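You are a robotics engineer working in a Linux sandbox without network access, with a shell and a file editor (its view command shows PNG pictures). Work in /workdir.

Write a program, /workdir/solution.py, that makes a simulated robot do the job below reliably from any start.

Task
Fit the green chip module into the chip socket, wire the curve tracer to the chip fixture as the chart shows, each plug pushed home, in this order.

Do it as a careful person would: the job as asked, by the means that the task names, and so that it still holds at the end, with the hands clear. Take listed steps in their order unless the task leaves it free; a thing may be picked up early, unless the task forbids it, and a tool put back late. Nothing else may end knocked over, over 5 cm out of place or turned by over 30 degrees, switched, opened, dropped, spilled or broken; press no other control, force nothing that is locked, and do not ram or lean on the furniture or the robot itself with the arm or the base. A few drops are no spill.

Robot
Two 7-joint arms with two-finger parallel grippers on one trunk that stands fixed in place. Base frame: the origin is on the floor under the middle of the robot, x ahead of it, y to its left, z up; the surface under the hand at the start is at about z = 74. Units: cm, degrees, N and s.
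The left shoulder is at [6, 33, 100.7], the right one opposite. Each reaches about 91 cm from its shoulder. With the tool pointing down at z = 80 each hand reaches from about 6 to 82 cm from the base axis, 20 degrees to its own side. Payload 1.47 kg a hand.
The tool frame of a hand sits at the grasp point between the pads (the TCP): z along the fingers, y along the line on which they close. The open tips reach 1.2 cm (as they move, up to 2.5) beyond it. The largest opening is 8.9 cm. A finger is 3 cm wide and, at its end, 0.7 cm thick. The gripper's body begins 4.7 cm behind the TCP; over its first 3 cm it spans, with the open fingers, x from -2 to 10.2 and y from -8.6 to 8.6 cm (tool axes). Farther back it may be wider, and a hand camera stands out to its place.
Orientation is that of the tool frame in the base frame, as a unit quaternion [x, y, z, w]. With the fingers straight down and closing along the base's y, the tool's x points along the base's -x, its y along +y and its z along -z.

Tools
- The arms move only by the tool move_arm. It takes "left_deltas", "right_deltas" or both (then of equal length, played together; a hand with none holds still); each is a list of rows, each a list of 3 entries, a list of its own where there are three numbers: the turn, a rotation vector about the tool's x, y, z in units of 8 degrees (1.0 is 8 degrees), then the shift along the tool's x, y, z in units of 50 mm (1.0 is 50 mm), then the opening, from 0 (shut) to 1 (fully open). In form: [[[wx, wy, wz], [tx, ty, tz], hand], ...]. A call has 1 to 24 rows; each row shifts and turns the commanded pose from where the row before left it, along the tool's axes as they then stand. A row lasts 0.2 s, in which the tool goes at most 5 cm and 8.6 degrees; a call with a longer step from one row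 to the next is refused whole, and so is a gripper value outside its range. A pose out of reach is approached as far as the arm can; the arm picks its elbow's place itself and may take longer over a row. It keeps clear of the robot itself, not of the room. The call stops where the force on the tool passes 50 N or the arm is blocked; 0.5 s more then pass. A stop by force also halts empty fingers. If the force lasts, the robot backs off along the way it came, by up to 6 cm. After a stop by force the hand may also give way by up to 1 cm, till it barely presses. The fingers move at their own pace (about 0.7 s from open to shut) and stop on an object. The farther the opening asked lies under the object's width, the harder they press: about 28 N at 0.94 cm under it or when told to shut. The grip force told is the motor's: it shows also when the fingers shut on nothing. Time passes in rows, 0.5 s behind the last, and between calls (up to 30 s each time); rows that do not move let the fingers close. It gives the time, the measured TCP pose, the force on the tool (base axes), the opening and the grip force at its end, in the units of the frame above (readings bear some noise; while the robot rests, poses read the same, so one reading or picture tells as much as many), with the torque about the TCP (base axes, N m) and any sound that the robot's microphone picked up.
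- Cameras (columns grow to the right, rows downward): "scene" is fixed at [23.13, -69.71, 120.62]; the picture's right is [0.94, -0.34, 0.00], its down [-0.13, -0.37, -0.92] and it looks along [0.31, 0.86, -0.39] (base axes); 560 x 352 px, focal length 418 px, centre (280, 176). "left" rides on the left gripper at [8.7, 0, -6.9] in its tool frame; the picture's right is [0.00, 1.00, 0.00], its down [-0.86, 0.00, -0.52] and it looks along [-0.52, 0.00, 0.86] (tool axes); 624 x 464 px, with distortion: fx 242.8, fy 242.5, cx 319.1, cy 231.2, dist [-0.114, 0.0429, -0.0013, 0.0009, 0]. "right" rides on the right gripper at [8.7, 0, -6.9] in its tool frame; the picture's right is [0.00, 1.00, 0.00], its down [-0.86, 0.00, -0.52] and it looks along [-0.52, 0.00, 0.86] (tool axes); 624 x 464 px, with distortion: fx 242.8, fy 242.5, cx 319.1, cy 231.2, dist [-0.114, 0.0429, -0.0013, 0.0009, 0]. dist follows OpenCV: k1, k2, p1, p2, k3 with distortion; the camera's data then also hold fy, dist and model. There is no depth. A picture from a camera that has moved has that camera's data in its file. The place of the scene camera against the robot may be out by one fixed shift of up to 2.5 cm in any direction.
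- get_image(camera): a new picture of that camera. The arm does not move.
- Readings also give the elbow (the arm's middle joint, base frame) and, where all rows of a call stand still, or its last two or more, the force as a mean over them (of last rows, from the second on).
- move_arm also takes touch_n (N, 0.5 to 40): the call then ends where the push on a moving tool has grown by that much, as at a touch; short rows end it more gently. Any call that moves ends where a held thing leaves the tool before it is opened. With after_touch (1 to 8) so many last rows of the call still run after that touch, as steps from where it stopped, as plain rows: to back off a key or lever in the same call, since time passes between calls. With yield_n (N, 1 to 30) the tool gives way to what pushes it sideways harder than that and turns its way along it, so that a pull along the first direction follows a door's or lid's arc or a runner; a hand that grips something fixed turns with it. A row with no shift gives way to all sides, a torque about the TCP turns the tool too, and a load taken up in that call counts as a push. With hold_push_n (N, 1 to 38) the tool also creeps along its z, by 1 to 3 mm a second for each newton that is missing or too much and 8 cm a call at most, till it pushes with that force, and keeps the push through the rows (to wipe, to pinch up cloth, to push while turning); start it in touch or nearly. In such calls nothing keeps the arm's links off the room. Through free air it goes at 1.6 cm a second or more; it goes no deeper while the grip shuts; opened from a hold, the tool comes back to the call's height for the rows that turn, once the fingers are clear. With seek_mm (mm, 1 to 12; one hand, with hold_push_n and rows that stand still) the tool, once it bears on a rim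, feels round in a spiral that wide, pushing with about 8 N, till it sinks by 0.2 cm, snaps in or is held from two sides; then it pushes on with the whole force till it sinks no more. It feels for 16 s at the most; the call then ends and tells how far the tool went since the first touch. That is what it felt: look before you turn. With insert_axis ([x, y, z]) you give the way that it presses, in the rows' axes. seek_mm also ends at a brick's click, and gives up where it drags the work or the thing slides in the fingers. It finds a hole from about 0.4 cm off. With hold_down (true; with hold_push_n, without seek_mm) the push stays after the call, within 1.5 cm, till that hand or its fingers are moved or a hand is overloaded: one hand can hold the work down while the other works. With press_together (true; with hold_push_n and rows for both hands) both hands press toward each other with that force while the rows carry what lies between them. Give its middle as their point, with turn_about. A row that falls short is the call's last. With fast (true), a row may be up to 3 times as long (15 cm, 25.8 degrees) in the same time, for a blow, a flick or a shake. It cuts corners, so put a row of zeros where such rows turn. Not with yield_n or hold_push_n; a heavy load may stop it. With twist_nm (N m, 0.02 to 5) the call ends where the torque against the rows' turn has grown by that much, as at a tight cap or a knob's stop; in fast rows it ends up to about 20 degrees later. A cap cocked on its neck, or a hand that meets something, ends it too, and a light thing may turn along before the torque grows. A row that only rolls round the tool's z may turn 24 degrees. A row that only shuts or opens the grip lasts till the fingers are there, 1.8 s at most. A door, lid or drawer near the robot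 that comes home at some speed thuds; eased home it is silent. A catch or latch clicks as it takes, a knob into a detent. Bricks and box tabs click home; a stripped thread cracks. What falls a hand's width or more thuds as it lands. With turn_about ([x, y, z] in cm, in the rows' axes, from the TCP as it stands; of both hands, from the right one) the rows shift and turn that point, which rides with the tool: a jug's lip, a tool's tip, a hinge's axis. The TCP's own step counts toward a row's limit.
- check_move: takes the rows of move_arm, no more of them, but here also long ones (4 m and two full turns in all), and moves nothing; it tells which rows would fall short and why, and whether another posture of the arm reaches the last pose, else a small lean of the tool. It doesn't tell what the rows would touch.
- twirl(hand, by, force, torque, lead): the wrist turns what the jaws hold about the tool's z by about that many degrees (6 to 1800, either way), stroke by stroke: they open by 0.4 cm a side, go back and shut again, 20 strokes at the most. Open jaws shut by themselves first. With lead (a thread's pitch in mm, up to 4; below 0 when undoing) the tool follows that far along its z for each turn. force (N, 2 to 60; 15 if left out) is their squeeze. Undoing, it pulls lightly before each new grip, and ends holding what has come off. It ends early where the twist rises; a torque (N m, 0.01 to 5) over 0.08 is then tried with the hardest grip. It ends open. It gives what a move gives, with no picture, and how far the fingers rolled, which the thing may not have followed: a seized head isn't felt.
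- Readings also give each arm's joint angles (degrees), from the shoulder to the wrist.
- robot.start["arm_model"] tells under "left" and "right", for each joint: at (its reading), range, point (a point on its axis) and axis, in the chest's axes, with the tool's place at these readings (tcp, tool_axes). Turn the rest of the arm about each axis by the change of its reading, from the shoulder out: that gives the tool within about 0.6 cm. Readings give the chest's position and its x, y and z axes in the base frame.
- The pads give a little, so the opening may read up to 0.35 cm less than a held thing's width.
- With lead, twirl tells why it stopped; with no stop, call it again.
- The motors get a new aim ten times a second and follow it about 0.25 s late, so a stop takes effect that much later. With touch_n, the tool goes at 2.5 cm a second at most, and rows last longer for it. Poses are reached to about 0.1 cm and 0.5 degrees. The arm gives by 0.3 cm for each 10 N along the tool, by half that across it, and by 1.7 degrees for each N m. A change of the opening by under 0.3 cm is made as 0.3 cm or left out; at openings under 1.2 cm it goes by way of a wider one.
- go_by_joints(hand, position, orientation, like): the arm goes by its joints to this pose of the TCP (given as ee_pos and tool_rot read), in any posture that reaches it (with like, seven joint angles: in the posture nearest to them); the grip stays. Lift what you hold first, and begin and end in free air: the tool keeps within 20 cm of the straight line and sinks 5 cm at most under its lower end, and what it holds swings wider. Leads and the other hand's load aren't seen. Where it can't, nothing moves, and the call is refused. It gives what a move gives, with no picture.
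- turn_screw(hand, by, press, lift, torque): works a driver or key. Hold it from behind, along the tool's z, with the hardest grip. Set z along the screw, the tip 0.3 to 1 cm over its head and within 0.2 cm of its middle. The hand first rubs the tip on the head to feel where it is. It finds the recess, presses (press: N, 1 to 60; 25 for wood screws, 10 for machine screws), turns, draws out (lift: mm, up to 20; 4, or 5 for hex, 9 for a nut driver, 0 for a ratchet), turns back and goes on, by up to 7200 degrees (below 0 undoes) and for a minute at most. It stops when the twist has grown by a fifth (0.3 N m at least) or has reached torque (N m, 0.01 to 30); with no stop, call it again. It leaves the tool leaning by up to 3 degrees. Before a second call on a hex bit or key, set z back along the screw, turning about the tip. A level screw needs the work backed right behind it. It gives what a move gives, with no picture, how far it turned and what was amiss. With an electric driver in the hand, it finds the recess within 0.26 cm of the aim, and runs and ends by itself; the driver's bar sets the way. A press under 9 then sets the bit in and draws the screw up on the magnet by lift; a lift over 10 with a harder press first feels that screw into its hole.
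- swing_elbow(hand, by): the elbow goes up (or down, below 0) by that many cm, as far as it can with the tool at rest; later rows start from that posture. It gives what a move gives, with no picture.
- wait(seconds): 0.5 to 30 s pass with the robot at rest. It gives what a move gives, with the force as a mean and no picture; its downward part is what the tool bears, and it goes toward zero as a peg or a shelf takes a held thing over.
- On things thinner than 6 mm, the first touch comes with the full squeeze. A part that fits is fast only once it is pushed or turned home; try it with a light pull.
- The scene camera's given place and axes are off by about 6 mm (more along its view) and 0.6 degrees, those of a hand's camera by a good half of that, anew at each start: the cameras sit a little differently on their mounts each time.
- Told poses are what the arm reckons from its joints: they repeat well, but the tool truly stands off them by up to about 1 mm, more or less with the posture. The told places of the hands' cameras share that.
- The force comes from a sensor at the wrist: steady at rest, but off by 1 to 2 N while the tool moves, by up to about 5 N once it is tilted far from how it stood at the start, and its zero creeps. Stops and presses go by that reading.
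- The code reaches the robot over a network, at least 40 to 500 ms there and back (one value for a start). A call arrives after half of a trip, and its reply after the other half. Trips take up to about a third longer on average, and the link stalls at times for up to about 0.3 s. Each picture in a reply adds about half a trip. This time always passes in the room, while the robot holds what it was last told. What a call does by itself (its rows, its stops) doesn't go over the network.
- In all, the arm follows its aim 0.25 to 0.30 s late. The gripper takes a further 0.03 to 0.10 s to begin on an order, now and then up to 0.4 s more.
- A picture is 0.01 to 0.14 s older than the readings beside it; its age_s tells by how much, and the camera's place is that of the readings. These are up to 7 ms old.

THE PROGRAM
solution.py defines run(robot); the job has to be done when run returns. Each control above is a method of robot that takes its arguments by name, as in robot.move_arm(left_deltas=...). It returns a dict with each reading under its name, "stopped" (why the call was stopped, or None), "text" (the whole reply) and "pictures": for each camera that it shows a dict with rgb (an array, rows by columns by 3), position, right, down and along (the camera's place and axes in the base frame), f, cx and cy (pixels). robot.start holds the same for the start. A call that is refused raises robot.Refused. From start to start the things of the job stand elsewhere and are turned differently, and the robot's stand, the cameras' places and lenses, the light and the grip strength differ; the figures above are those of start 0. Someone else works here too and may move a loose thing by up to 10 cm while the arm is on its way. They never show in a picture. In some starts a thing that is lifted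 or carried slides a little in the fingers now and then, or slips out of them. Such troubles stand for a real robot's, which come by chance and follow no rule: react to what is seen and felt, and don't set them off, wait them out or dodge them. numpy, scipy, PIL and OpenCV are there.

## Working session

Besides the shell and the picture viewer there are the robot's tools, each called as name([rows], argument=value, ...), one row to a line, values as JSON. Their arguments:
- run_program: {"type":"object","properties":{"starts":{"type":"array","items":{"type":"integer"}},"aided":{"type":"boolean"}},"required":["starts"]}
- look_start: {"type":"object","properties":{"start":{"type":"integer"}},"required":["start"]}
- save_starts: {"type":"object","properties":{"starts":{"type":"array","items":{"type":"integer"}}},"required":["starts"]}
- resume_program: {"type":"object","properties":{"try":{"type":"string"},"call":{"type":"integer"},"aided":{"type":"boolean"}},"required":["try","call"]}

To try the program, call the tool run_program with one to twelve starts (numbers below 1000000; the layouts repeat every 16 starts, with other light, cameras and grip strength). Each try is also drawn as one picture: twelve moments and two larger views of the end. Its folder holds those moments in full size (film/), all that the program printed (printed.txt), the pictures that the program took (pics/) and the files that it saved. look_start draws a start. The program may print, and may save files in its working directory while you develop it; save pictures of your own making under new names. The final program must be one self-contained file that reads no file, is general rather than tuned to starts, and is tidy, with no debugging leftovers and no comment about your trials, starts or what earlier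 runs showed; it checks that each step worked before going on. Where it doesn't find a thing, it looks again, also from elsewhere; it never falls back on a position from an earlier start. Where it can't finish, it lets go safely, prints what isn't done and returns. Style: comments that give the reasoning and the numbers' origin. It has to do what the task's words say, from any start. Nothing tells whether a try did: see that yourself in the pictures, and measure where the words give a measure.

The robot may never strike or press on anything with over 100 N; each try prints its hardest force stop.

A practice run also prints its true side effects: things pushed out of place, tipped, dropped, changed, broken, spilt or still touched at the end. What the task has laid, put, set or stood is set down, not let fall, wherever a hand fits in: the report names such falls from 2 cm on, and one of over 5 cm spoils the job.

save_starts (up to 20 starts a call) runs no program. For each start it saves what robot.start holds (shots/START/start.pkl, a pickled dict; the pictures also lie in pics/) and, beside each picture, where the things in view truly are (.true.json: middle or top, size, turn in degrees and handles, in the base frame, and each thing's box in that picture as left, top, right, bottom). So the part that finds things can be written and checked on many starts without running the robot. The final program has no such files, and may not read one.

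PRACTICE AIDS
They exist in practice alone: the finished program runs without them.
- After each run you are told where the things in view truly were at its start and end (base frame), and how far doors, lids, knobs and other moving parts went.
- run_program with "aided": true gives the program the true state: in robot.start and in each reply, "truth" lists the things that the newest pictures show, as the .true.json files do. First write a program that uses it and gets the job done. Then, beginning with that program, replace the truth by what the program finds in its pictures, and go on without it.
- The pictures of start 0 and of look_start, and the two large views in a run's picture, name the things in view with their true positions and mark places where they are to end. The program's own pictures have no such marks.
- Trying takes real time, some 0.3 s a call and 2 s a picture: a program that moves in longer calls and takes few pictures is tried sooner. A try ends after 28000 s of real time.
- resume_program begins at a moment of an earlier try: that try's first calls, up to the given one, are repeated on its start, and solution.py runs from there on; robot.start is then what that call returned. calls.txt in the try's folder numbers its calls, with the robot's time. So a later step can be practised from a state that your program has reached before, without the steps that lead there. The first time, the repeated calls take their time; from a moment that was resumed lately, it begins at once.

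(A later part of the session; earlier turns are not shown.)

run_program(starts=[67,78], aided=true)

```text
start 67: the program ran to its end; ended at 84 s after 71 calls; force stops 0; side effects: none; picture: runs/015_start67/film.png
truly, at the start (base frame, cm): green chip module middle [60.3, -32.2, 74.9], turned 6.0 degrees; chip socket top [62.0, -14.6, 82.3], turned -92.0 degrees; blue test lead middle [38.1, 6.7, 74.2]; blue test plug middle [37.0, 33.8, 74.6], turned 3.0 degrees; blue test plug middle [39.1, -20.3, 74.6], turned -178.0 degrees; red test lead middle [50.9, 7.2, 74.3]; red test plug middle [47.9, 33.5, 74.6], turned -5.0 degrees; red test plug middle [53.0, -19.2, 74.6], turned 179.0 degrees; green test lead middle [49.8, -10.1, 74.3]; green test plug middle [45.5, 15.8, 74.6], turned -7.0 degrees; green test plug middle [54.3, -36.5, 74.6], turned -170.0 degrees; black test lead middle [50.3, -1.8, 74.2]; black test plug middle [51.7, 25.1, 74.6], turned -174.0 degrees; black test plug middle [48.5, -28.8, 74.6], turned 4.0 degrees; yellow test lead middle [60.0, -14.0, 74.2]; yellow test plug middle [56.5, 12.9, 74.6], turned 52.0 degrees
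truly, at the end (base frame, cm): green chip module middle [60.3, -32.2, 74.9], turned 6.0 degrees; chip socket top [61.5, -14.6, 82.3], turned -87.0 degrees; blue test lead middle [38.1, 6.7, 74.2]; blue test plug middle [37.0, 33.8, 74.6], turned 3.0 degrees; blue test plug middle [39.1, -20.3, 74.6], turned -178.0 degrees; red test lead middle [50.9, 7.2, 74.3]; red test plug middle [47.9, 33.5, 74.6], turned -5.0 degrees; red test plug middle [53.0, -19.2, 74.6], turned 179.0 degrees; green test lead middle [49.8, -10.1, 74.3]; green test plug middle [45.5, 15.8, 74.6], turned -7.0 degrees; green test plug middle [54.3, -36.5, 74.6], turned -170.0 degrees; black test lead middle [50.3, -1.8, 74.2]; black test plug middle [51.7, 25.1, 74.6], turned -174.0 degrees; black test plug middle [48.5, -28.8, 74.6], turned 4.0 degrees; yellow test lead middle [59.2, -14.1, 74.2]; yellow test plug middle [56.4, 12.6, 74.6], turned 1.0 degrees
Chart: red to jack 2, yellow to jack 3, green to jack 8, blue to jack 6, black to jack 5

start 78: the program ran to its end; ended at 101 s after 66 calls; force stops 0; side effects: none; picture: runs/015_start78/film.png
truly, at the start (base frame, cm): green chip module middle [36.3, -11.9, 74.9], turned -76.0 degrees; chip socket top [61.9, 4.3, 82.3], turned -89.0 degrees; blue test lead middle [42.0, 31.1, 74.3]; blue test plug middle [46.8, 57.6, 74.6], turned -9.0 degrees; blue test plug middle [37.4, 4.5, 74.6], turned 169.0 degrees; red test lead middle [42.0, 11.1, 74.2]; red test plug middle [40.6, 38.0, 74.6], turned 12.0 degrees; red test plug middle [41.1, -15.9, 74.6], turned 178.0 degrees; green test lead middle [51.5, 8.1, 74.2]; green test plug middle [47.9, 34.9, 74.6], turned -174.0 degrees; green test plug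 middle [55.1, -18.7, 74.6], turned 10.0 degrees; black test lead middle [47.4, 21.3, 74.2]; black test plug middle [46.8, 48.4, 74.6], turned 171.0 degrees; black test plug middle [47.9, -5.7, 74.6], turned 55.0 degrees; yellow test lead middle [61.6, 11.2, 74.2]; yellow test plug middle [57.1, 37.9, 74.6], turned 10.0 degrees
truly, at the end (base frame, cm): green chip module middle [36.3, -11.9, 74.9], turned -76.0 degrees; chip socket top [61.7, 4.4, 82.3], turned -84.0 degrees; blue test lead middle [42.0, 31.1, 74.3]; blue test plug middle [46.8, 57.6, 74.6], turned -9.0 degrees; blue test plug middle [37.4, 4.5, 74.6], turned 169.0 degrees; red test lead middle [42.0, 11.1, 74.2]; red test plug middle [40.6, 38.0, 74.6], turned 12.0 degrees; red test plug middle [41.1, -15.9, 74.6], turned 178.0 degrees; green test lead middle [51.5, 8.1, 74.2]; green test plug middle [47.9, 34.9, 74.6], turned -174.0 degrees; green test plug middle [55.1, -18.7, 74.6], turned 10.0 degrees; black test lead middle [47.4, 21.3, 74.2]; black test plug middle [46.8, 48.4, 74.6], turned 171.0 degrees; black test plug middle [47.9, -5.7, 74.6], turned 55.0 degrees; yellow test lead middle [61.4, 11.2, 74.2]; yellow test plug middle [57.2, 37.9, 74.6], turned 10.0 degrees
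Chart: red to jack 2, yellow to jack 3, green to jack 8, blue to jack 6, black to jack 5
```

```bash
cd /workdir; for s in 67 78; do grep -E "WATCH|# (drag|lift|held|moved|lean|gripped|down)" runs/015_start$s/log.txt | sed 's/np.float64//g; s/[()]//g' | cut -c1-220; done; grep -h PIC runs/015_start67/log.txt | tail -13 | head -1; ./pv 15 67 10 12 14 17 19 21
```

```text
  # WATCH before [0, 0.12, 0.02, 1, 0.1, 0.02, 2, 0.12, 0.02, 3, 0.12, 0.02, 4, 0.1, 0.0, 5, 0.12, 0.02, 6, 0.08, 0.02, 7, 0.1, 0.0] [ 0.3 -0.3  0.2]
  # held down [ 9.3  10.99  7.96] [ 98.32 -51.33  -1.22] [-1.6  0.8 22.2]
  # drag [ 9.4  10.98  7.95] [-12.4   5.1  25.1]
  # WATCH drag 0 [0, 0.16, 0.04, 1, 0.14, 0.06, 2, 0.12, 0.06, 3, 0.12, 0.06, 4, 0.12, 0.04, 5, 0.12, 0.04, 6, 0.12, 0.04, 7, 0.1, 0.02] [-12.4   5.1  25.1]
  # drag [ 9.94 11.04  7.97] [-13.6   5.8  25.8]
  # WATCH drag 1 [0, 0.12, 0.06, 1, 0.12, 0.06, 2, 0.12, 0.06, 3, 0.1, 0.06, 4, 0.1, 0.04, 5, 0.12, 0.04, 6, 0.1, 0.06, 7, 0.08, 0.04] [-13.6   5.8  25.8]
  # drag [10.58 11.08  7.95] [-13.6   6.6  25.2]
  # WATCH drag 2 [0, 0.1, 0.08, 1, 0.1, 0.08, 2, 0.1, 0.08, 3, 0.1, 0.08, 4, 0.08, 0.06, 5, 0.1, 0.06, 6, 0.1, 0.06, 7, 0.08, 0.06] [-13.6   6.6  25.2]
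  # drag [11.39 11.5   6.65] [-2.4  3.8  9.1]
  # WATCH drag 3 [0, 0.16, 0.04, 1, 0.14, 0.04, 2, 0.14, 0.04, 3, 0.12, 0.04, 4, 0.1, 0.04, 5, 0.1, 0.04, 6, 0.08, 0.04, 7, 0.06, 0.04] [-2.4  3.8  9.1]
  # WATCH after [0, 0.04, -0.84, 1, -1.0, -0.66, 3, 1.44, -0.5, 4, 0.78, -0.32, 5, 0.24, -0.18, 6, -0.16, -0.04, 7, -0.42, 0.1] [-0.3  0.3 -0.6]
  # moved [-0.77 -0.32  4.32]
  # lean 10
  # gripped 3.44 [-0.3  1.6  0.3]
  # lift [-0.03  0.   -0.14] [-4.4  2.5 -2.3] 3.44
  # WATCH lift 0 [0, 0.68, -0.08, 1, 0.52, -0.06, 2, 0.36, -0.04, 3, 0.24, -0.02, 4, 0.12, 0.02, 5, 0.06, 0.02, 6, -0.02, 0.06, 7, -0.06, 0.08] [-4.4  2.5 -2.3]
  # lift [ 0.   -0.02 -0.12] [-11.2   5.3  -2.7] 3.44
  # WATCH lift 1 [0, 0.72, -0.1, 1, 0.54, -0.08, 2, 0.38, -0.06, 3, 0.24, -0.04, 4, 0.14, 0.0, 5, 0.08, 0.02, 6, 0.0, 0.04, 7, -0.04, 0.06] [-11.2   5.3  -2.7]
  # lift [ 0.23  0.02 -0.06] [-11.5   3.1  -5.4] 3.44
  # WATCH lift 2 [0, 0.2, 0.08, 1, 0.12, 0.1, 2, 0.06, 0.1, 3, 0.02, 0.12, 4, 0.0, 0.12, 5, -0.02, 0.14, 6, -0.04, 0.14, 7, -0.04, 0.16] [-11.5   3.1  -5.4]
  # lift [0.52 0.03 0.05] [-10.1   1.9  -8.4] 3.44
  # WATCH lift 3 [0, -0.3, 0.34, 1, -0.28, 0.34, 2, -0.26, 0.34, 3, -0.24, 0.36, 4, -0.22, 0.34, 5, -0.18, 0.36, 6, -0.14, 0.34, 7, -0.12, 0.36] [-10.1   1.9  -8.4]
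  # lift [0.81 0.03 0.15] [-10.4   2.2  -9. ] 3.44
  # WATCH lift 4 [0, -0.74, 0.6, 1, -0.68, 0.6, 2, -0.6, 0.6, 3, -0.54, 0.62, 4, -0.46, 0.6, 5, -0.36, 0.6, 6, -0.3, 0.58, 7, -0.24, 0.6] [-10.4   2.2  -9. ]
  # down [ 0.34  0.05 -0.06] [ 6.4 -1.5 -5.2]
  # WATCH end [0, -0.34, 0.12, 1, -0.32, 0.12, 2, -0.28, 0.12, 3, -0.24, 0.12, 4, -0.22, 0.12, 5, -0.16, 0.12, 6, -0.14, 0.12, 7, -0.1, 0.12] [0.  0.1 0.2]
  # WATCH before [0, -0.12, 0.02, 1, -0.14, 0.02, 2, -0.1, 0.04, 3, -0.08, 0.02, 4, -0.06, 0.04, 5, -0.02, 0.04, 6, -0.02, 0.04, 7, 0.0, 0.04] [ 0.3  0.4 -0.2]
  # held down [ 9.23 11.05  7.92] [101.42 -50.84  -0.78] [-1.6  1.2 23.6]
  # drag [ 9.25 11.03  7.92] [-11.9   4.4  27.2]
  # WATCH drag 0 [0, -0.1, 0.1, 1, -0.1, 0.06, 2, -0.08, 0.1, 3, -0.06, 0.08, 4, -0.04, 0.08, 5, 0.0, 0.08, 6, -0.02, 0.1, 7, 0.0, 0.08] [-11.9   4.4  27.2]
  # drag [ 9.87 11.02  7.92] [-12.6   4.1  26.4]
  # WATCH drag 1 [0, -0.12, 0.1, 1, -0.12, 0.08, 2, -0.1, 0.1, 3, -0.08, 0.1, 4, -0.06, 0.1, 5, -0.02, 0.1, 6, -0.02, 0.1, 7, 0.0, 0.1] [-12.6   4.1  26.4]
  # drag [10.43 10.99  7.91] [-14.2   5.   26.9]
  # WATCH drag 2 [0, -0.14, 0.12, 1, -0.14, 0.1, 2, -0.1, 0.12, 3, -0.08, 0.12, 4, -0.06, 0.1, 5, -0.02, 0.1, 6, -0.02, 0.12, 7, 0.0, 0.12] [-14.2   5.   26.9]
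  # drag [11.37 11.42  6.58] [0.5 2.5 4.4]
  # WATCH drag 3 [0, -0.14, 0.04, 1, -0.14, 0.02, 2, -0.1, 0.04, 3, -0.08, 0.04, 4, -0.06, 0.06, 5, -0.02, 0.04, 6, -0.04, 0.06, 7, -0.02, 0.06] [0.5 2.5 4.4]
  # WATCH after [0, -0.56, -0.48, 3, 1.0, -0.24, 4, 0.36, -0.12, 5, -0.1, -0.02, 6, -0.48, 0.1, 7, -0.7, 0.2] [ 1.  -1.4 -1.5]
  # moved [-0.48 -0.22  5.03]
  # lean 0
  # gripped 3.46 [-0.  -2.2  0.6]
  # lift [ 0.01 -0.05  0.01] [-5.  -1.5 -2.2] 3.46
  # WATCH lift 0 [0, 0.56, -0.06, 1, 0.42, -0.06, 2, 0.3, -0.02, 3, 0.16, 0.0, 4, 0.08, 0.02, 5, 0.02, 0.02, 6, -0.06, 0.04, 7, -0.1, 0.06] [-5.  -1.5 -2.2]
  # lift [ 0.09 -0.03  0.04] [-10.2   0.4  -4.2] 3.46
  # WATCH lift 1 [0, 0.52, 0.02, 1, 0.38, 0.02, 2, 0.24, 0.06, 3, 0.12, 0.06, 4, 0.04, 0.08, 5, 0.0, 0.1, 6, -0.08, 0.12, 7, -0.12, 0.12] [-10.2   0.4  -4.2]
  # lift [0.31 0.05 0.08] [-10.5  -1.1  -7.4] 3.46
  # WATCH lift 2 [0, 0.04, 0.16, 1, 0.0, 0.16, 2, -0.02, 0.18, 3, -0.06, 0.2, 4, -0.06, 0.2, 5, -0.04, 0.2, 6, -0.06, 0.2, 7, -0.06, 0.22] [-10.5  -1.1  -7.4]
  # lift [0.65 0.12 0.21] [-10.2  -0.7  -9.7] 3.46
  # WATCH lift 3 [0, -0.46, 0.4, 1, -0.4, 0.4, 2, -0.34, 0.4, 3, -0.32, 0.42, 4, -0.24, 0.4, 5, -0.18, 0.42, 6, -0.16, 0.4, 7, -0.12, 0.42] [-10.2  -0.7  -9.7]
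  # lift [1.   0.16 0.35] [ -8.6  -1.  -12.2] 3.46
  # WATCH lift 4 [0, -0.94, 0.66, 1, -0.84, 0.66, 2, -0.74, 0.66, 3, -0.64, 0.68, 4, -0.54, 0.66, 5, -0.42, 0.66, 6, -0.36, 0.68, 7, -0.26, 0.66] [ -8.6  -1.  -12.2]
  # down [0.37 0.11 0.09] [ 6.2 -1.1 -4. ]
  # WATCH end [0, -0.48, 0.08, 1, -0.44, 0.08, 2, -0.38, 0.1, 3, -0.32, 0.1, 4, -0.26, 0.12, 5, -0.18, 0.1, 6, -0.16, 0.1, 7, -0.1, 0.12] [-0.2 -0.3  0.1]
23 PIC 10 right watch/experiment
```

View /workdir/v/p.png

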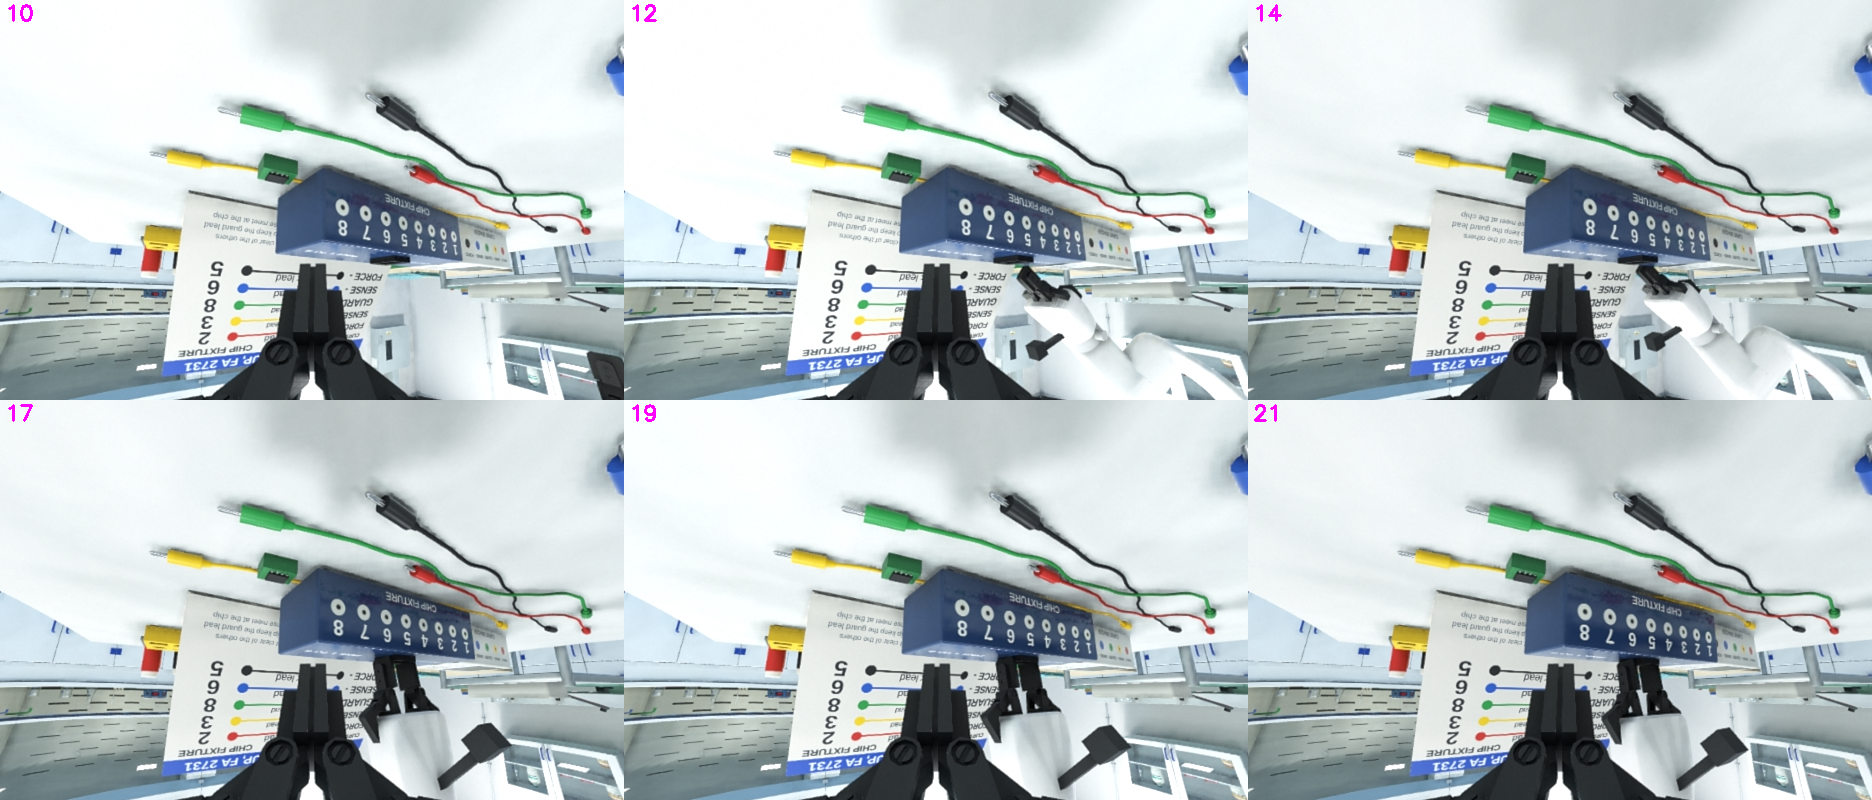

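```bash
cd /workdir; for s in 65 66 67 68 69 70 72 73 74 76 78 79; do grep -n "STOP" runs/014_start$s/log.txt | grep -v "touch_n" | sed "s/^/$s: /" | cut -c1-260; done | head -30; echo; for s in 65 66 67 68 69 70 72 73 74 76 78 79; do echo -n "$s: "; grep "# inspect" runs/014_start$s/log.txt | awk '{printf "%s%s:%s ", substr($3,1,2), $5, substr($7,1,4)}'; echo; done; grep -l "left the tool" runs/014_*/log.txt
```

```text
65: 84:68 [113/164] L ask/do/enter/connect 4 {'hold_push_n': 8, 'seek_mm': 5, 'insert_axis': [-1, 0, 0]} [52.68, 10.42, 80.36] F [-1.2, 0.3, -0.3] w 1.22 j [25, 21, -2, -171] STOP the left tool went since the first touch: [0.73, -0.05, 0.08] | stopped in row 4
65: 203:170 [280/453] L ask/do/enter/connect 4 {'hold_push_n': 8, 'seek_mm': 5, 'insert_axis': [-1, 0, 0]} [54.27, 17.49, 80.25] F [-0.5, 1.1, 0.7] w 1.22 j [13, 21, 5, -158] STOP the left tool went since the first touch: [0.25, 0.07, -0.01] | stopped in row 4
65: 238:195 [341/573] L ask/do/enter/connect 4 {'hold_push_n': 8, 'seek_mm': 5, 'insert_axis': [-1, 0, 0]} [54.65, 17.51, 80.21] F [-1.1, -0.1, 0.3] w 1.22 j [19, 22, -2, -163] STOP the left tool went since the first touch: [0.39, 0.04, 0.06] | stopped in row 
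66: 37:32 [39/43] R ask/do/seat_chip/fetch_chip/fit_chip 22  [44.58, -26.27, 87.45] F [0.7, -0.4, -0.2] w 0.0 j [26, -7, -16, -46] STOP stopped in row 5 (right hand): the held thing left the tool; the commanded pose is now the measured one
67: 208:166 [273/467] L ask/do/enter/connect 4 {'hold_push_n': 8, 'seek_mm': 5, 'insert_axis': [-1, 0, 0]} [57.46, 13.51, 80.28] F [-0.9, 0.3, 0.1] w 1.24 j [143, -64, -103, -121] STOP the left tool went since the first touch: [0.52, 0.02, 0.01] | stopped in r
68: 124:99 [159/248] L ask/do/enter/connect 4 {'hold_push_n': 8, 'seek_mm': 5, 'insert_axis': [-1, 0, 0]} [62.88, 10.45, 80.3] F [-1.5, 0.1, -0.3] w 1.25 j [18, 37, -1, -174] STOP the left tool went since the first touch: [0.81, 0.0, 0.05] | stopped in row 4 (
69: 523:405 [780/1422] R ask/do/enter/connect 4 {'hold_push_n': 8, 'seek_mm': 5, 'insert_axis': [-1, 0, 0]} [50.19, 10.88, 79.94] F [0.3, 0.6, 0.7] w 1.22 j [174, -63, -113, -104] STOP the right tool went since the first touch: [0.4, -0.03, 0.04] | stopped in 
69: 569:442 [841/1510] R ask/do/rake/pick_plug 1  [45.84, 0.2, 77.56] F [1.3, 1.3, 2.5] w 0.0 j [165, -44, -115, 25] STOP stops so far: 1, the hardest at 50 N | stopped in row 1 (right hand): the force on the tool passed its limit at 50 N (the readings are fro
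70: 42:36 [53/61] R ask/do/seat_chip/fetch_chip/fit_chip 4 {'hold_push_n': 8, 'seek_mm': 5, 'insert_axis': [0.0013669652073380458, -0.0014588956160186744, 0.9999980015128551]} [62.39, -0.64, 85.5] F [0.2, -0.1, -0.1] w 3.4 j [41, 44, -17, -63] STOP the right t
72: 585:446 [651/1440] R ask/do/enter/connect 4 {'hold_push_n': 8, 'seek_mm': 5, 'insert_axis': [-1, 0, 0]} [60.93, -15.82, 80.51] F [-0.5, 0.8, -0.7] w 1.25 j [-134, -37, 147, -176] STOP the right tool went since the first touch: [0.44, -0.01, 0.27] | stopped
73: 194:150 [218/429] L ask/do/enter/connect 4 {'hold_push_n': 8, 'seek_mm': 5, 'insert_axis': [-1, 0, 0]} [52.75, 18.55, 80.26] F [-0.8, 0.7, -0.2] w 1.24 j [16, 18, 1, -163] STOP the left tool went since the first touch: [0.58, 0.04, 0.02] | stopped in row 4
78: 753:566 [1031/1668] R ask/do/enter/connect 4 {'hold_push_n': 8, 'seek_mm': 5, 'insert_axis': [-1, 0, 0]} [55.31, 12.13, 80.29] F [-1.2, 0.8, -0.6] w 1.22 j [16, 50, 33, -134] STOP the right tool went since the first touch: [0.37, 0.01, -0.03] | stopped in 
78: 1162:896 [1614/2868] R ask/do/travel/take/pick_plug 3  [52.38, -5.28, 81.0] F [-9.5, -2.5, 6.4] w 3.04 j [12, 26, 21, -84] STOP stops so far: 1, the hardest at 50 N | stopped in row 3 (right hand): the force on the tool passed its limit at 50 N (the readin
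78: 1182:910 [1634/2894] R ask/do/travel/take/pick_plug 3  [51.86, -6.04, 80.58] F [-2.2, 0.5, 3.3] w 2.24 j [10, 26, 22, -83] STOP stops so far: 2, the hardest at 50 N | stopped in row 3 (right hand): the force on the tool passed its limit at 50 N (the readin
78: 1205:927 [1672/2935] R ask/do/travel/take/pick_plug 4  [51.72, -6.19, 80.16] F [-1.6, 1.7, 1.8] w 2.24 j [34, 22, -4, 85] STOP stops so far: 3, the hardest at 50 N | stopped in row 4 (right hand): the force on the tool passed its limit at 50 N (the reading
78: 1226:942 [1698/2960] R ask/do/travel/take/pick_plug 3  [52.16, -7.02, 84.24] F [-1.2, 1.4, -1.3] w 1.86 j [16, 17, 14, -89] STOP stops so far: 4, the hardest at 50 N | stopped in row 3 (right hand): the force on the tool passed its limit at 50 N (the readi
78: 1237:948 [1707/2969] R ask/do/travel/take/pick_plug 3  [51.96, -6.11, 80.58] F [-0.6, 1.5, 0.1] w 2.24 j [17, 25, 14, -86] STOP stops so far: 5, the hardest at 50 N | stopped in row 3 (right hand): the force on the tool passed its limit at 50 N (the readin
78: 1267:969 [1755/3079] R ask/do/enter/connect 4 {'hold_push_n': 8, 'seek_mm': 5, 'insert_axis': [-1, 0, 0]} [53.87, 0.44, 80.41] F [-1.7, 1.0, -0.7] w 1.25 j [10, 36, 28, -132] STOP the right tool went since the first touch: [0.19, -0.36, 0.13] | stops so fa
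79: 167:134 [250/342] L ask/do/enter/connect 4 {'hold_push_n': 8, 'seek_mm': 5, 'insert_axis': [-1, 0, 0]} [62.98, 25.49, 80.28] F [-0.5, 0.6, -0.1] w 1.25 j [128, -68, -105, -145] STOP the left tool went since the first touch: [0.7, 0.17, 0.06] | stopped in r
79: 192:157 [283/400] R ask/do/press/held_down 1  [72.83, 21.87, 84.57] F [0.7, -1.6, 1.0] w 0.0 j [49, 72, -16, -28] STOP stops so far: 1 | stopped in row 1 (right hand): the arm was blocked (hand on the other arm); the commanded pose is now the measured one

65: cu4:3.15 cu2:2.65 cu3:3.1 ch1:2.3 ch2:3.25 ch7:3.25 ch5:3.2 ch4:3.15 cu4:None cu2:None cu3:None cu4:None cu2:4.95 cu3:None ch1:3.35 ch2:3.35 ch7:3.15 ch5:3.15 ch4:3.15 
66: cu1:3.25 cu4:3.15 cu2:3.05 cu3:3.15 ch1:3.15 ch2:3.3 ch7:3.15 ch5:3.25 ch4:3.15 cu1:3.25 cu4:3.2 cu2:3.1 cu3:3.2 ch1:3.2 ch2:3.5 ch7:3.15 ch5:3.2 ch4:3.1 
67: cu2:3.15 cu4:3.25 cu3:3.2 cu0:3.15 ch1:3.1 ch2:2.85 ch7:2.85 ch5:3.3 ch4:3.3 cu2:3.2 cu4:3.3 cu3:3.25 cu0:3.2 ch1:3.4 ch2:3.55 ch7:3.1 ch5:3.25 ch4:3.2 
68: cu4:3.15 cu2:3.15 cu3:3.15 cu1:3.2 ch1:3.15 ch2:3.35 ch7:3.2 ch5:3.35 ch4:5.15 cu4:3.2 cu2:3.15 cu3:3.25 cu1:3.25 ch1:3.2 ch2:3.55 ch7:3.05 ch5:3.1 ch4:3.2 
69: cu2:3.2 cu4:2.95 cu3:3.1 cu1:3.25 ch1:3.25 ch2:3.45 ch7:3.2 ch5:2.5 ch4:3.15 cu2:3.3 cu4:3.3 cu3:3.3 cu1:3.3 ch1:3.4 ch2:3.6 ch7:3.15 ch5:3.25 ch4:3.15 
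70: cu4:3.1 cu3:3.1 cu1:3.2 cu2:3.05 cu0:3.1 ch1:3.1 ch2:3.3 ch7:2.25 ch5:3.2 ch4:3.25 cu4:3.2 cu3:3.3 cu1:3.2 cu2:3.1 cu0:3.15 ch1:3.25 ch2:3.5 ch7:3.1 ch5:3.15 ch4:3.25 
72: cu4:3.1 cu1:3.2 cu3:3.3 cu2:3.1 cu0:3.25 ch1:3.0 ch2:3.3 ch7:2.6 ch5:3.25 ch4:3.2 cu4:3.25 cu1:3.3 cu3:3.5 cu2:3.2 cu0:3.35 ch1:3.3 ch2:3.4 ch7:3.2 ch5:3.25 ch4:3.15 
73: cu4:3.15 cu3:3.15 cu2:3.2 cu1:3.25 ch1:3.2 ch2:3.05 ch7:3.15 ch5:3.3 ch4:5.05 cu4:3.2 cu3:3.3 cu2:3.2 cu1:3.3 ch1:3.35 ch2:3.4 ch7:3.05 ch5:3.2 ch4:3.25 
74: cu4:3.2 cu3:3.15 cu2:3.05 cu1:3.2 ch1:3.2 ch7:4.05 ch5:3.15 ch4:3.45 cu4:3.3 cu3:3.25 cu2:3.1 cu1:3.25 ch1:3.35 ch7:3.1 ch5:3.2 ch4:3.3 
76: cu2:3.05 cu4:3.1 cu1:3.2 cu0:3.15 ch1:3.15 ch2:3.4 ch7:2.25 ch5:3.2 ch4:3.3 cu2:3.15 cu4:3.25 cu1:3.25 cu0:3.2 ch1:3.35 ch2:3.5 ch7:3.15 ch5:3.1 ch4:3.3 
78: cu2:3.1 cu4:3.25 cu3:3.15 cu0:3.3 ch1:3.65 ch5:5.15 ch4:3.15 cu2:3.15 cu4:3.25 cu3:3.5 cu0:3.35 ch1:3.15 ch5:3.15 ch4:3.1 
79: cu4:3.35 cu3:3.15 cu2:3.15 cu1:3.2 ch1:3.2 ch2:3.0 ch7:3.1 ch5:3.15 ch4:3.2 cu4:3.15 cu3:3.25 cu2:3.15 cu1:3.25 ch1:3.4 ch2:3.4 ch7:3.1 ch5:3.15 ch4:3.15 
runs/014_start66/log.txt
```

```bash
cd /workdir; W=250 ./lg 014 66 30 60; echo ......; W=250 ./lg 014 79 180 200; echo ......;  W=250 ./lg 014 69 558 575
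```

```text
27 PIC 12 right ask/hover/fetch_chip/fit_chip
  # chip [ 43.98 -27.02  55.  ] socket [3.85 0.02 8.2 ] lean 0.0
28 [34/39] R ask/do/travel/take/fetch_chip 3  [43.92, -27.06, 79.57] F [0.3, -0.2, 0.1] w 3.81 j [26, 3, -17, -48]  
29 [35/39] R ask/do/take/fetch_chip 1  [44.01, -26.97, 78.95] F [0.1, -0.6, 0.1] w 3.81 j [26, 4, -17, -48]  
30 [36/41] R ask/do/take/fetch_chip 5 {'touch_n': 4} [43.93, -27.05, 77.29] F [0.0, -0.2, -0.4] w 3.81 j [26, 7, -16, -49]  
  # take [ 43.98 -27.02  77.28] ((235.0), 0.0, 0) short 0.06
31 [38/42] R ask/do/grip/take/fetch_chip 1  [43.94, -27.05, 77.32] F [0.2, -0.1, -0.1] w 2.59 j [26, 7, -16, -49]  
32 [39/43] R ask/do/seat_chip/fetch_chip/fit_chip 22  [44.58, -26.27, 87.45] F [0.7, -0.4, -0.2] w 0.0 j [26, -7, -16, -46] STOP stopped in row 5 (right hand): the held thing left the tool; the commanded pose is now the measured one
33 [44/47] R ask/do/travel/socket_view/fit_chip 18  [63.88, -2.22, 95.04] F [0.4, -0.3, 0.2] w 0.0 j [26, 40, 3, -151]  
34 PIC 13 right ask/socket_view/fit_chip
35 [46/50] R ask/do/travel/lookout/search 4  [48.97, -10.16, 99.4] F [0.2, -0.8, 0.0] w 0.0 j [26, 2, 2, -152]  
36 PIC 14 right ask/lookout/search/fetch_chip/fit_chip
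37 check every row is in reach
38 [52/56] R ask/do/travel/hover/fetch_chip 19  [43.66, -26.62, 89.08] F [0.2, -0.3, -0.3] w 0.0 j [11, -11, -2, -43]  
39 PIC 15 right ask/hover/fetch_chip/fit_chip
  # chip [ 43.99 -26.32  51.  ] socket [3.83 0.02 8.2 ] lean 0.0
40 [54/58] R ask/do/travel/take/fetch_chip 3  [44.05, -26.28, 79.69] F [0.1, -0.1, -0.1] w 3.81 j [11, 3, -1, -41]  
41 [54/59] R ask/do/take/fetch_chip 1  [43.94, -26.35, 78.85] F [0.0, 0.0, 0.0] w 3.81 j [11, 4, -1, -41]  
42 [56/60] R ask/do/take/fetch_chip 4 {'touch_n': 4} [44.05, -26.37, 77.31] F [0.3, -0.2, -0.1] w 3.81 j [11, 7, -1, -41]  
  # take [ 43.99 -26.32  77.28] ((231.0), 0.0, 0) short 0.08
43 [57/61] R ask/do/grip/take/fetch_chip 1  [44.05, -26.38, 77.29] F [0.2, 0.0, -0.2] w 2.59 j [11, 7, -1, -41]  
44 [62/66] R ask/do/seat_chip/fetch_chip/fit_chip 23  [63.75, -2.05, 87.48] F [0.4, -0.8, 0.3] w 2.59 j [18, 43, 15, -147]  
45 [63/67] R ask/do/seat_chip/fetch_chip/fit_chip 1  [63.83, -2.08, 86.83] F [0.2, -0.3, 0.1] w 2.59 j [18, 43, 15, -146]  
46 [64/68] R ask/do/seat_chip/fetch_chip 1  [63.9, -2.25, 86.34] F [0.3, -0.3, -0.2] w 2.59 j [18, 43, 15, -146]  
47 [66/70] R ask/do/seat_chip/fetch_chip 5 {'touch_n': 3} [63.89, -2.14, 85.53] F [1.2, -0.3, 0.5] w 2.59 j [18, 44, 15, -146] STOP 
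  # chip touch [0.02 0.02 0.04]
48 [66/71] R ask/do/seat_chip/fetch_chip 1  [63.89, -2.14, 85.54] F [1.2, -0.3, 0.1] w 2.59 j [18, 44, 15, -146]  
49 [68/72] R ask/do/grip/seat_chip/fetch_chip 1  [63.89, -2.14, 85.53] F [0.1, -0.4, -0.3] w 3.81 j [18, 44, 15, -146]  
50 [68/73] R ask/do/seat_chip/fetch_chip 1  [63.83, -2.18, 87.89] F [-0.3, -0.6, -0.7] w 3.81 j [18, 43, 15, -146]  
51 [70/74] R ask/do/grip/seat_chip/fetch_chip 1  [63.94, -2.13, 88.0] F [0.1, -0.3, -0.3] w 0.0 j [18, 43, 15, -146]  
52 [72/76] R ask/do/seat_chip/fetch_chip 9 {'touch_n': 4} [63.95, -2.15, 86.51] F [0.5, -0.6, 0.5] w 0.0 j [18, 44, 15, -146] STOP 
......
145 [266/371] R ask/do/held_down/__enter__/push_home 24  [57.44, 3.34, 97.23] F [0.5, 0.0, 0.3] w 0.0 j [31, 13, 12, -68]  
146 [268/376] R ask/do/held_down/__enter__/push_home 8  [72.73, 22.05, 85.74] F [1.7, -1.8, 1.3] w 0.0 j [50, 72, -21, -24]  
147 [270/378] R ask/do/held_down/__enter__ 6 {'touch_n': 4} [72.68, 22.08, 85.66] F [0.3, -0.3, -0.2] w 0.0 j [50, 72, -20, -25] STOP 
148 [271/380] R ask/do/press/held_down 2  [72.78, 22.03, 85.44] F [0.0, -4.8, 3.6] w 0.0 j [50, 72, -21, -24]  
149 [272/383] R ask/do/press/held_down 2  [72.82, 21.91, 84.88] F [2.6, -3.3, 3.6] w 0.0 j [50, 73, -20, -24]  
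150 [274/385] R ask/do/press/held_down 3  [72.87, 21.93, 84.61] F [2.9, -4.0, 6.0] w 0.0 j [50, 73, -20, -25]  
151 [276/387] R ask/do/press/held_down 3  [72.89, 21.94, 84.6] F [-1.3, -6.2, 11.5] w 0.0 j [50, 73, -19, -25]  
152 [277/390] R ask/do/press/held_down 2  [72.88, 21.92, 84.6] F [0.7, -4.8, 15.5] w 0.0 j [50, 73, -19, -26]  
153 [278/392] R ask/do/press/held_down 2  [72.87, 21.91, 84.59] F [2.0, -4.3, 18.7] w 0.0 j [50, 73, -18, -26]  
154 [279/394] R ask/do/press/held_down 2  [72.86, 21.91, 84.59] F [-1.6, -5.7, 22.4] w 0.0 j [49, 73, -18, -26]  
155 [281/396] R ask/do/press/held_down 1  [72.85, 21.9, 84.58] F [2.2, -2.0, 22.2] w 0.0 j [49, 73, -17, -27]  
156 [282/398] R ask/do/press/held_down 1  [72.84, 21.89, 84.58] F [-2.4, -7.0, 26.2] w 0.0 j [49, 73, -17, -27]  
157 [283/400] R ask/do/press/held_down 1  [72.83, 21.87, 84.57] F [0.7, -1.6, 1.0] w 0.0 j [49, 72, -16, -28] STOP stops so far: 1 | stopped in row 1 (right hand): the arm was blocked (hand on the other arm); the commanded pose is now the measured on
  # held down [  8.25 -10.82   7.87] [-139.82  -52.34   -0.07] [-1.   0.2 -0.3]
158 [285/402] L ask/do/feel_along/push_on 2  [63.72, 25.32, 80.19] F [-9.5, 1.8, 3.7] w 1.25 j [130, -69, -105, -147]  stops so far: 1
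159 [286/403] L ask/do/feel_along/push_on 2  [63.72, 25.31, 80.19] F [-17.3, 2.8, 3.3] w 1.25 j [130, -69, -105, -147]  stops so far: 1
160 [287/406] L ask/do/feel_along/push_on 2  [63.85, 25.27, 80.17] F [-19.4, 0.2, 0.5] w 1.25 j [131, -69, -105, -147]  stops so far: 1
161 [288/409] L ask/do/feel_along/push_on 2  [64.05, 25.21, 80.16] F [-21.0, 0.6, 0.8] w 1.25 j [131, -69, -105, -147]  stops so far: 1
162 [290/411] L ask/do/feel_along/push_on 2  [64.21, 25.17, 80.17] F [-24.7, -0.1, 0.3] w 1.27 j [131, -69, -105, -147]  stops so far: 1
163 [291/414] L ask/do/feel_along/push_on 2  [64.59, 25.14, 80.1] F [-21.5, -0.1, -0.9] w 1.27 j [132, -70, -106, -147]  stops so far: 1
  # home False depth 2.70 [-21.6  -0.4  -0.9] [-0.    0.42  0.28]
......
434 PIC 80 right ask/lookout/search/seek_plug/connect
435 check every row is in reach
436 [830/1489] R ask/do/travel/hover/pick_plug 16  [48.95, 0.09, 86.81] F [0.3, 0.3, 0.7] w 2.21 j [167, -35, -120, -9]  
437 PIC 81 right ask/hover/pick_plug/connect
  # yellow wide [ 49.03   0.04 249.5 ] near [([ 48.85,  -0.21, 248.  ])]
  # grasp None
  # rake [48.85 -0.21 74.6 ] gap 4.003506594484209 0.6 (266.98745929728244, 0, 30)
438 [833/1493] R ask/do/travel/rake/pick_plug 7  [49.93, -0.26, 78.6] F [0.7, 0.4, 0.9] w 0.0 j [166, -42, -120, 19]  
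439 [836/1496] R ask/do/rake/pick_plug 6 {'touch_n': 3} [50.04, -0.28, 76.8] F [0.8, 0.4, 1.0] w 0.0 j [165, -47, -119, 20] STOP 
440 [837/1497] R ask/do/rake/pick_plug 1  [49.93, -0.32, 76.92] F [0.6, 0.7, 0.7] w 0.0 j [165, -47, -118, 20]  
441 [840/1505] R ask/do/rake/pick_plug 9 {'touch_n': 12} [45.91, 0.35, 77.52] F [3.0, 4.7, 9.7] w 0.0 j [164, -44, -115, 26]  
442 [841/1510] R ask/do/rake/pick_plug 1  [45.84, 0.2, 77.56] F [1.3, 1.3, 2.5] w 0.0 j [165, -44, -115, 25] STOP stops so far: 1, the hardest at 50 N | stopped in row 1 (right hand): the force on the tool passed its limit at 50 N (the readings are f
443 [845/1517] R ask/do/travel/lookout/search 17  [41.66, -4.48, 99.59] F [0.7, 0.1, 0.1] w 0.0 j [139, -54, -72, -103]  stops so far: 1, the hardest at 50 N
444 PIC 82 right ask/lookout/search/seek_plug/connect
445 check every row is in reach
446 [850/1521] R ask/do/travel/hover/pick_plug 15  [47.56, -0.33, 86.96] F [0.8, 0.8, 0.6] w 2.21 j [158, -44, -106, -6]  stops so far: 1, the hardest at 50 N
447 PIC 83 right ask/hover/pick_plug/connect
  # yellow wide [ 47.53  -0.24 255.5 ] near [([ 47.39,  -0.54, 255.  ])]
```

```bash
cd /workdir; W=260 ./sm 014 65 | cut -c1-260; grep -n "# inspect" runs/014_start65/log.txt | sed -n 9,14p; grep -n "PIC" runs/014_start65/log.txt | tail -6
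```

```text
== 65
PRINT Chart: red to jack 2, yellow to jack 3, green to jack 8, blue to jack 6, black to jack 5;chip pressed 1.80 [-0.3 -1.2 23.]
next black
   carried True [0.1 0. 0.3] 1.22;sighted True [0.07 0.01 0.03];touch at 0.05;seek to 0.82 [-0. 0.1 -0.];sliding 1.77 [-12.1 -5.5 -7.2];held down [8.01 -10.63 8.] [-99.53 -51.81 0.69] [-0.6 -0.3 26.4];home False depth 2.91 [-32.7 -1.4 -1.5];push again 4 3.15;s
next green
   carried True [0. 0. 0.] 1.22;sighted True [1.46 -0.35 0.04];touch at -0.09;seek to 0.23 [0. -0.04 0.01];home False depth 0.23 [-0.5 1.1 0.4];lay green [-12.12 6.25 0.]
   carried True [0.4 0. 0.1] 1.22;sighted True [0.03 0.04 0.];touch at 0.03;seek to 0.53 [0. -0.03 0.07];sliding 1.65 [-16.3 -0.7 -0.3];held down [8.12 -10.06 8.02] [-97.31 -51.64 1.15] [0.4 -0.6 26.2];home True depth 2.13 [-22.3 -0.1 -2.7]
next blue
   carried True [-0.1 0. 0.2] 1.19;sighted True [-0.01 0.01 0.];touch at 0.57;sliding 1.78 [-15.6 -3.6 -1.9];held down [8.04 -10.74 8.] [-97.24 -51.27 1.03] [-0.5 -0.8 26.3];home False depth 2.70 [-26.8 -0.5 -3.9];push again 3 3.1;sliding 2.02 [-15.3 -3.6 -3.2
next yellow
   carried True [0. 0.3 -0.1] 1.22;sighted False [0. 0. 0.];lay yellow [-14.5 21.76 0.];find again curve tracer [0. 0. 0.]
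   carried True [-0.1 0.1 -0.2] 1.22;sighted False [0. 0. 0.];lay yellow [-19.72 22.52 0.];find again curve tracer [0. 0. 0.]
   carried True [-0.3 0.2 -0.5] 1.22;sighted False [0. 0. 0.];lay yellow [-14.84 22.91 0.];find again curve tracer [0. 0. 0.]
   carried True [-0.2 0. -0.3] 1.22;sighted False [0. 0. 0.];lay yellow [-10.14 22.19 0.];find again curve tracer [0. 0. 0.]
   carried True [-0.2 0.3 -0.3] 1.22;sighted False [0. 0. 0.];lay yellow [-5.41 21.68 0.];find again curve tracer [0. 0. 0.]
   carried True [-0.3 0.1 -0.3] 1.22;sighted False [0. 0. 0.];lay yellow [-9.16 22.51 0.];find again curve tracer [0. 0. 0.]
   carried True [-0.1 0.2 -0.2] 1.22;sighted False [0. 0. 0.];lay yellow [-5.6 21.74 0.];find again curve tracer [0. 0. 0.]
PRINT Trouble: the yellow plug would not go into the curve tracer
next red
   carried True [-0.5 0.1 -0.3] 1.22;sighted False [0. 0. 0.];lay red [-19.53 13.55 0.];find again curve tracer [0. 0. 0.]
   carried True [-0.1 0.1 -0.5] 1.22;sighted False [0. 0. 0.];lay red [-22.87 15.99 0.];find again curve tracer [0. 0. 0.]
   carried True [0. 0.1 0.1] 1.22;sighted False [0. 0. 0.];lay red [-18.24 15.5 0.];find again curve tracer [0. 0. 0.]
   carried True [-0.1 0.4 -0.2] 1.22;sighted False [0. 0. 0.];lay red [-22. 17.87 0.];find again curve tracer [0. 0. 0.]
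   carried True [-0.1 0.4 -0.1] 1.19;sighted False [0. 0. 0.];lay red [-17.32 17.36 0.];find again curve tracer [0. 0. 0.]
   carried True [0.3 0.7 -0.6] 1.22;sighted False [0. 0. 0.];lay red [-21.23 19.92 0.];find again curve tracer [0. 0. 0.]
   carried True [0. 0.4 -0.3] 1.22;sighted False [0. 0. 0.];lay red [-16.79 19.31 0.];find again curve tracer [0. 0. 0.]
PRINT Trouble: the red plug would not go into the curve tracer
next red;lay red [-17.39 -6.57 0.]
   carried True [0.4 0.1 2.3] 1.22;sighted True [-0.04 0.04 -0.03];touch at 0.43;sliding 1.77 [-18. 1.8 0.6];held down [8.12 12.43 7.98] [98.11 -51.52 -1.31] [-1.5 1. 26.6];home True depth 2.27 [-29.6 1. -1.1]
next yellow;rake [50.86 -10.29 74.6] gap 2.81 0.6 (268.09, 0, 35);rake [50.04 -11.09 74.6] gap 3.61 0.6 (268.09, 0, 35)
   carried True [0. 0.4 0.2] 1.22;sighted True [0.28 -0.05 -1.];touch at 0.51;sliding 1.67 [-10.9 0.2 0.1];held down [8.05 12.51 7.97] [97.2 -51.58 -1.3] [-0.8 0. 27.2];home True depth 2.18 [-21.6 1.6 -0.8]
next green;lay blue [-8.9 -20.6 0.]
next green
   carried True [-0.4 0.2 0.8] 1.22;sighted True [0.01 -0.02 0.09];touch at 0.46;home True depth 1.55 [-8.9 1.2 -0.4]
next blue
   carried True [0.6 -0.7 0.1] 1.19;sighted True [0.01 0.02 -0.];touch at 0.46;home True depth 1.59 [-11.8 0.2 -0.4]
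next black
   carried True [0.1 -0.1 -0.2] 1.22;sighted True [0.01 -0.02 0.03];touch at 0.43;home True depth 1.60 [-12.4 1.9 -1.2]
PRINT Not done: the red lead into the curve tracer; the yellow lead into the curve tracer; the blue lead into the curve tracer; the black lead into the curve tracer;

1071:  # inspect curve tracer 4 black None [0. 0. 0.]
1072:  # inspect curve tracer 2 green None [0. 0. 0.]
1073:  # inspect curve tracer 3 blue None [0. 0. 0.]
1077:  # inspect curve tracer 4 black None [0. 0. 0.]
1078:  # inspect curve tracer 2 green 4.95 [0. 0. 0.]
1079:  # inspect curve tracer 3 blue None [0. 0. 0.]
1049:819 PIC 136 right ask/sight/connect
1067:833 PIC 137 right ask/inspect/connect
1070:835 PIC 138 left ask/inspect
1076:838 PIC 139 left ask/inspect
1082:841 PIC 140 right ask/inspect
1090:844 PIC 141 right ask/socket_view
```

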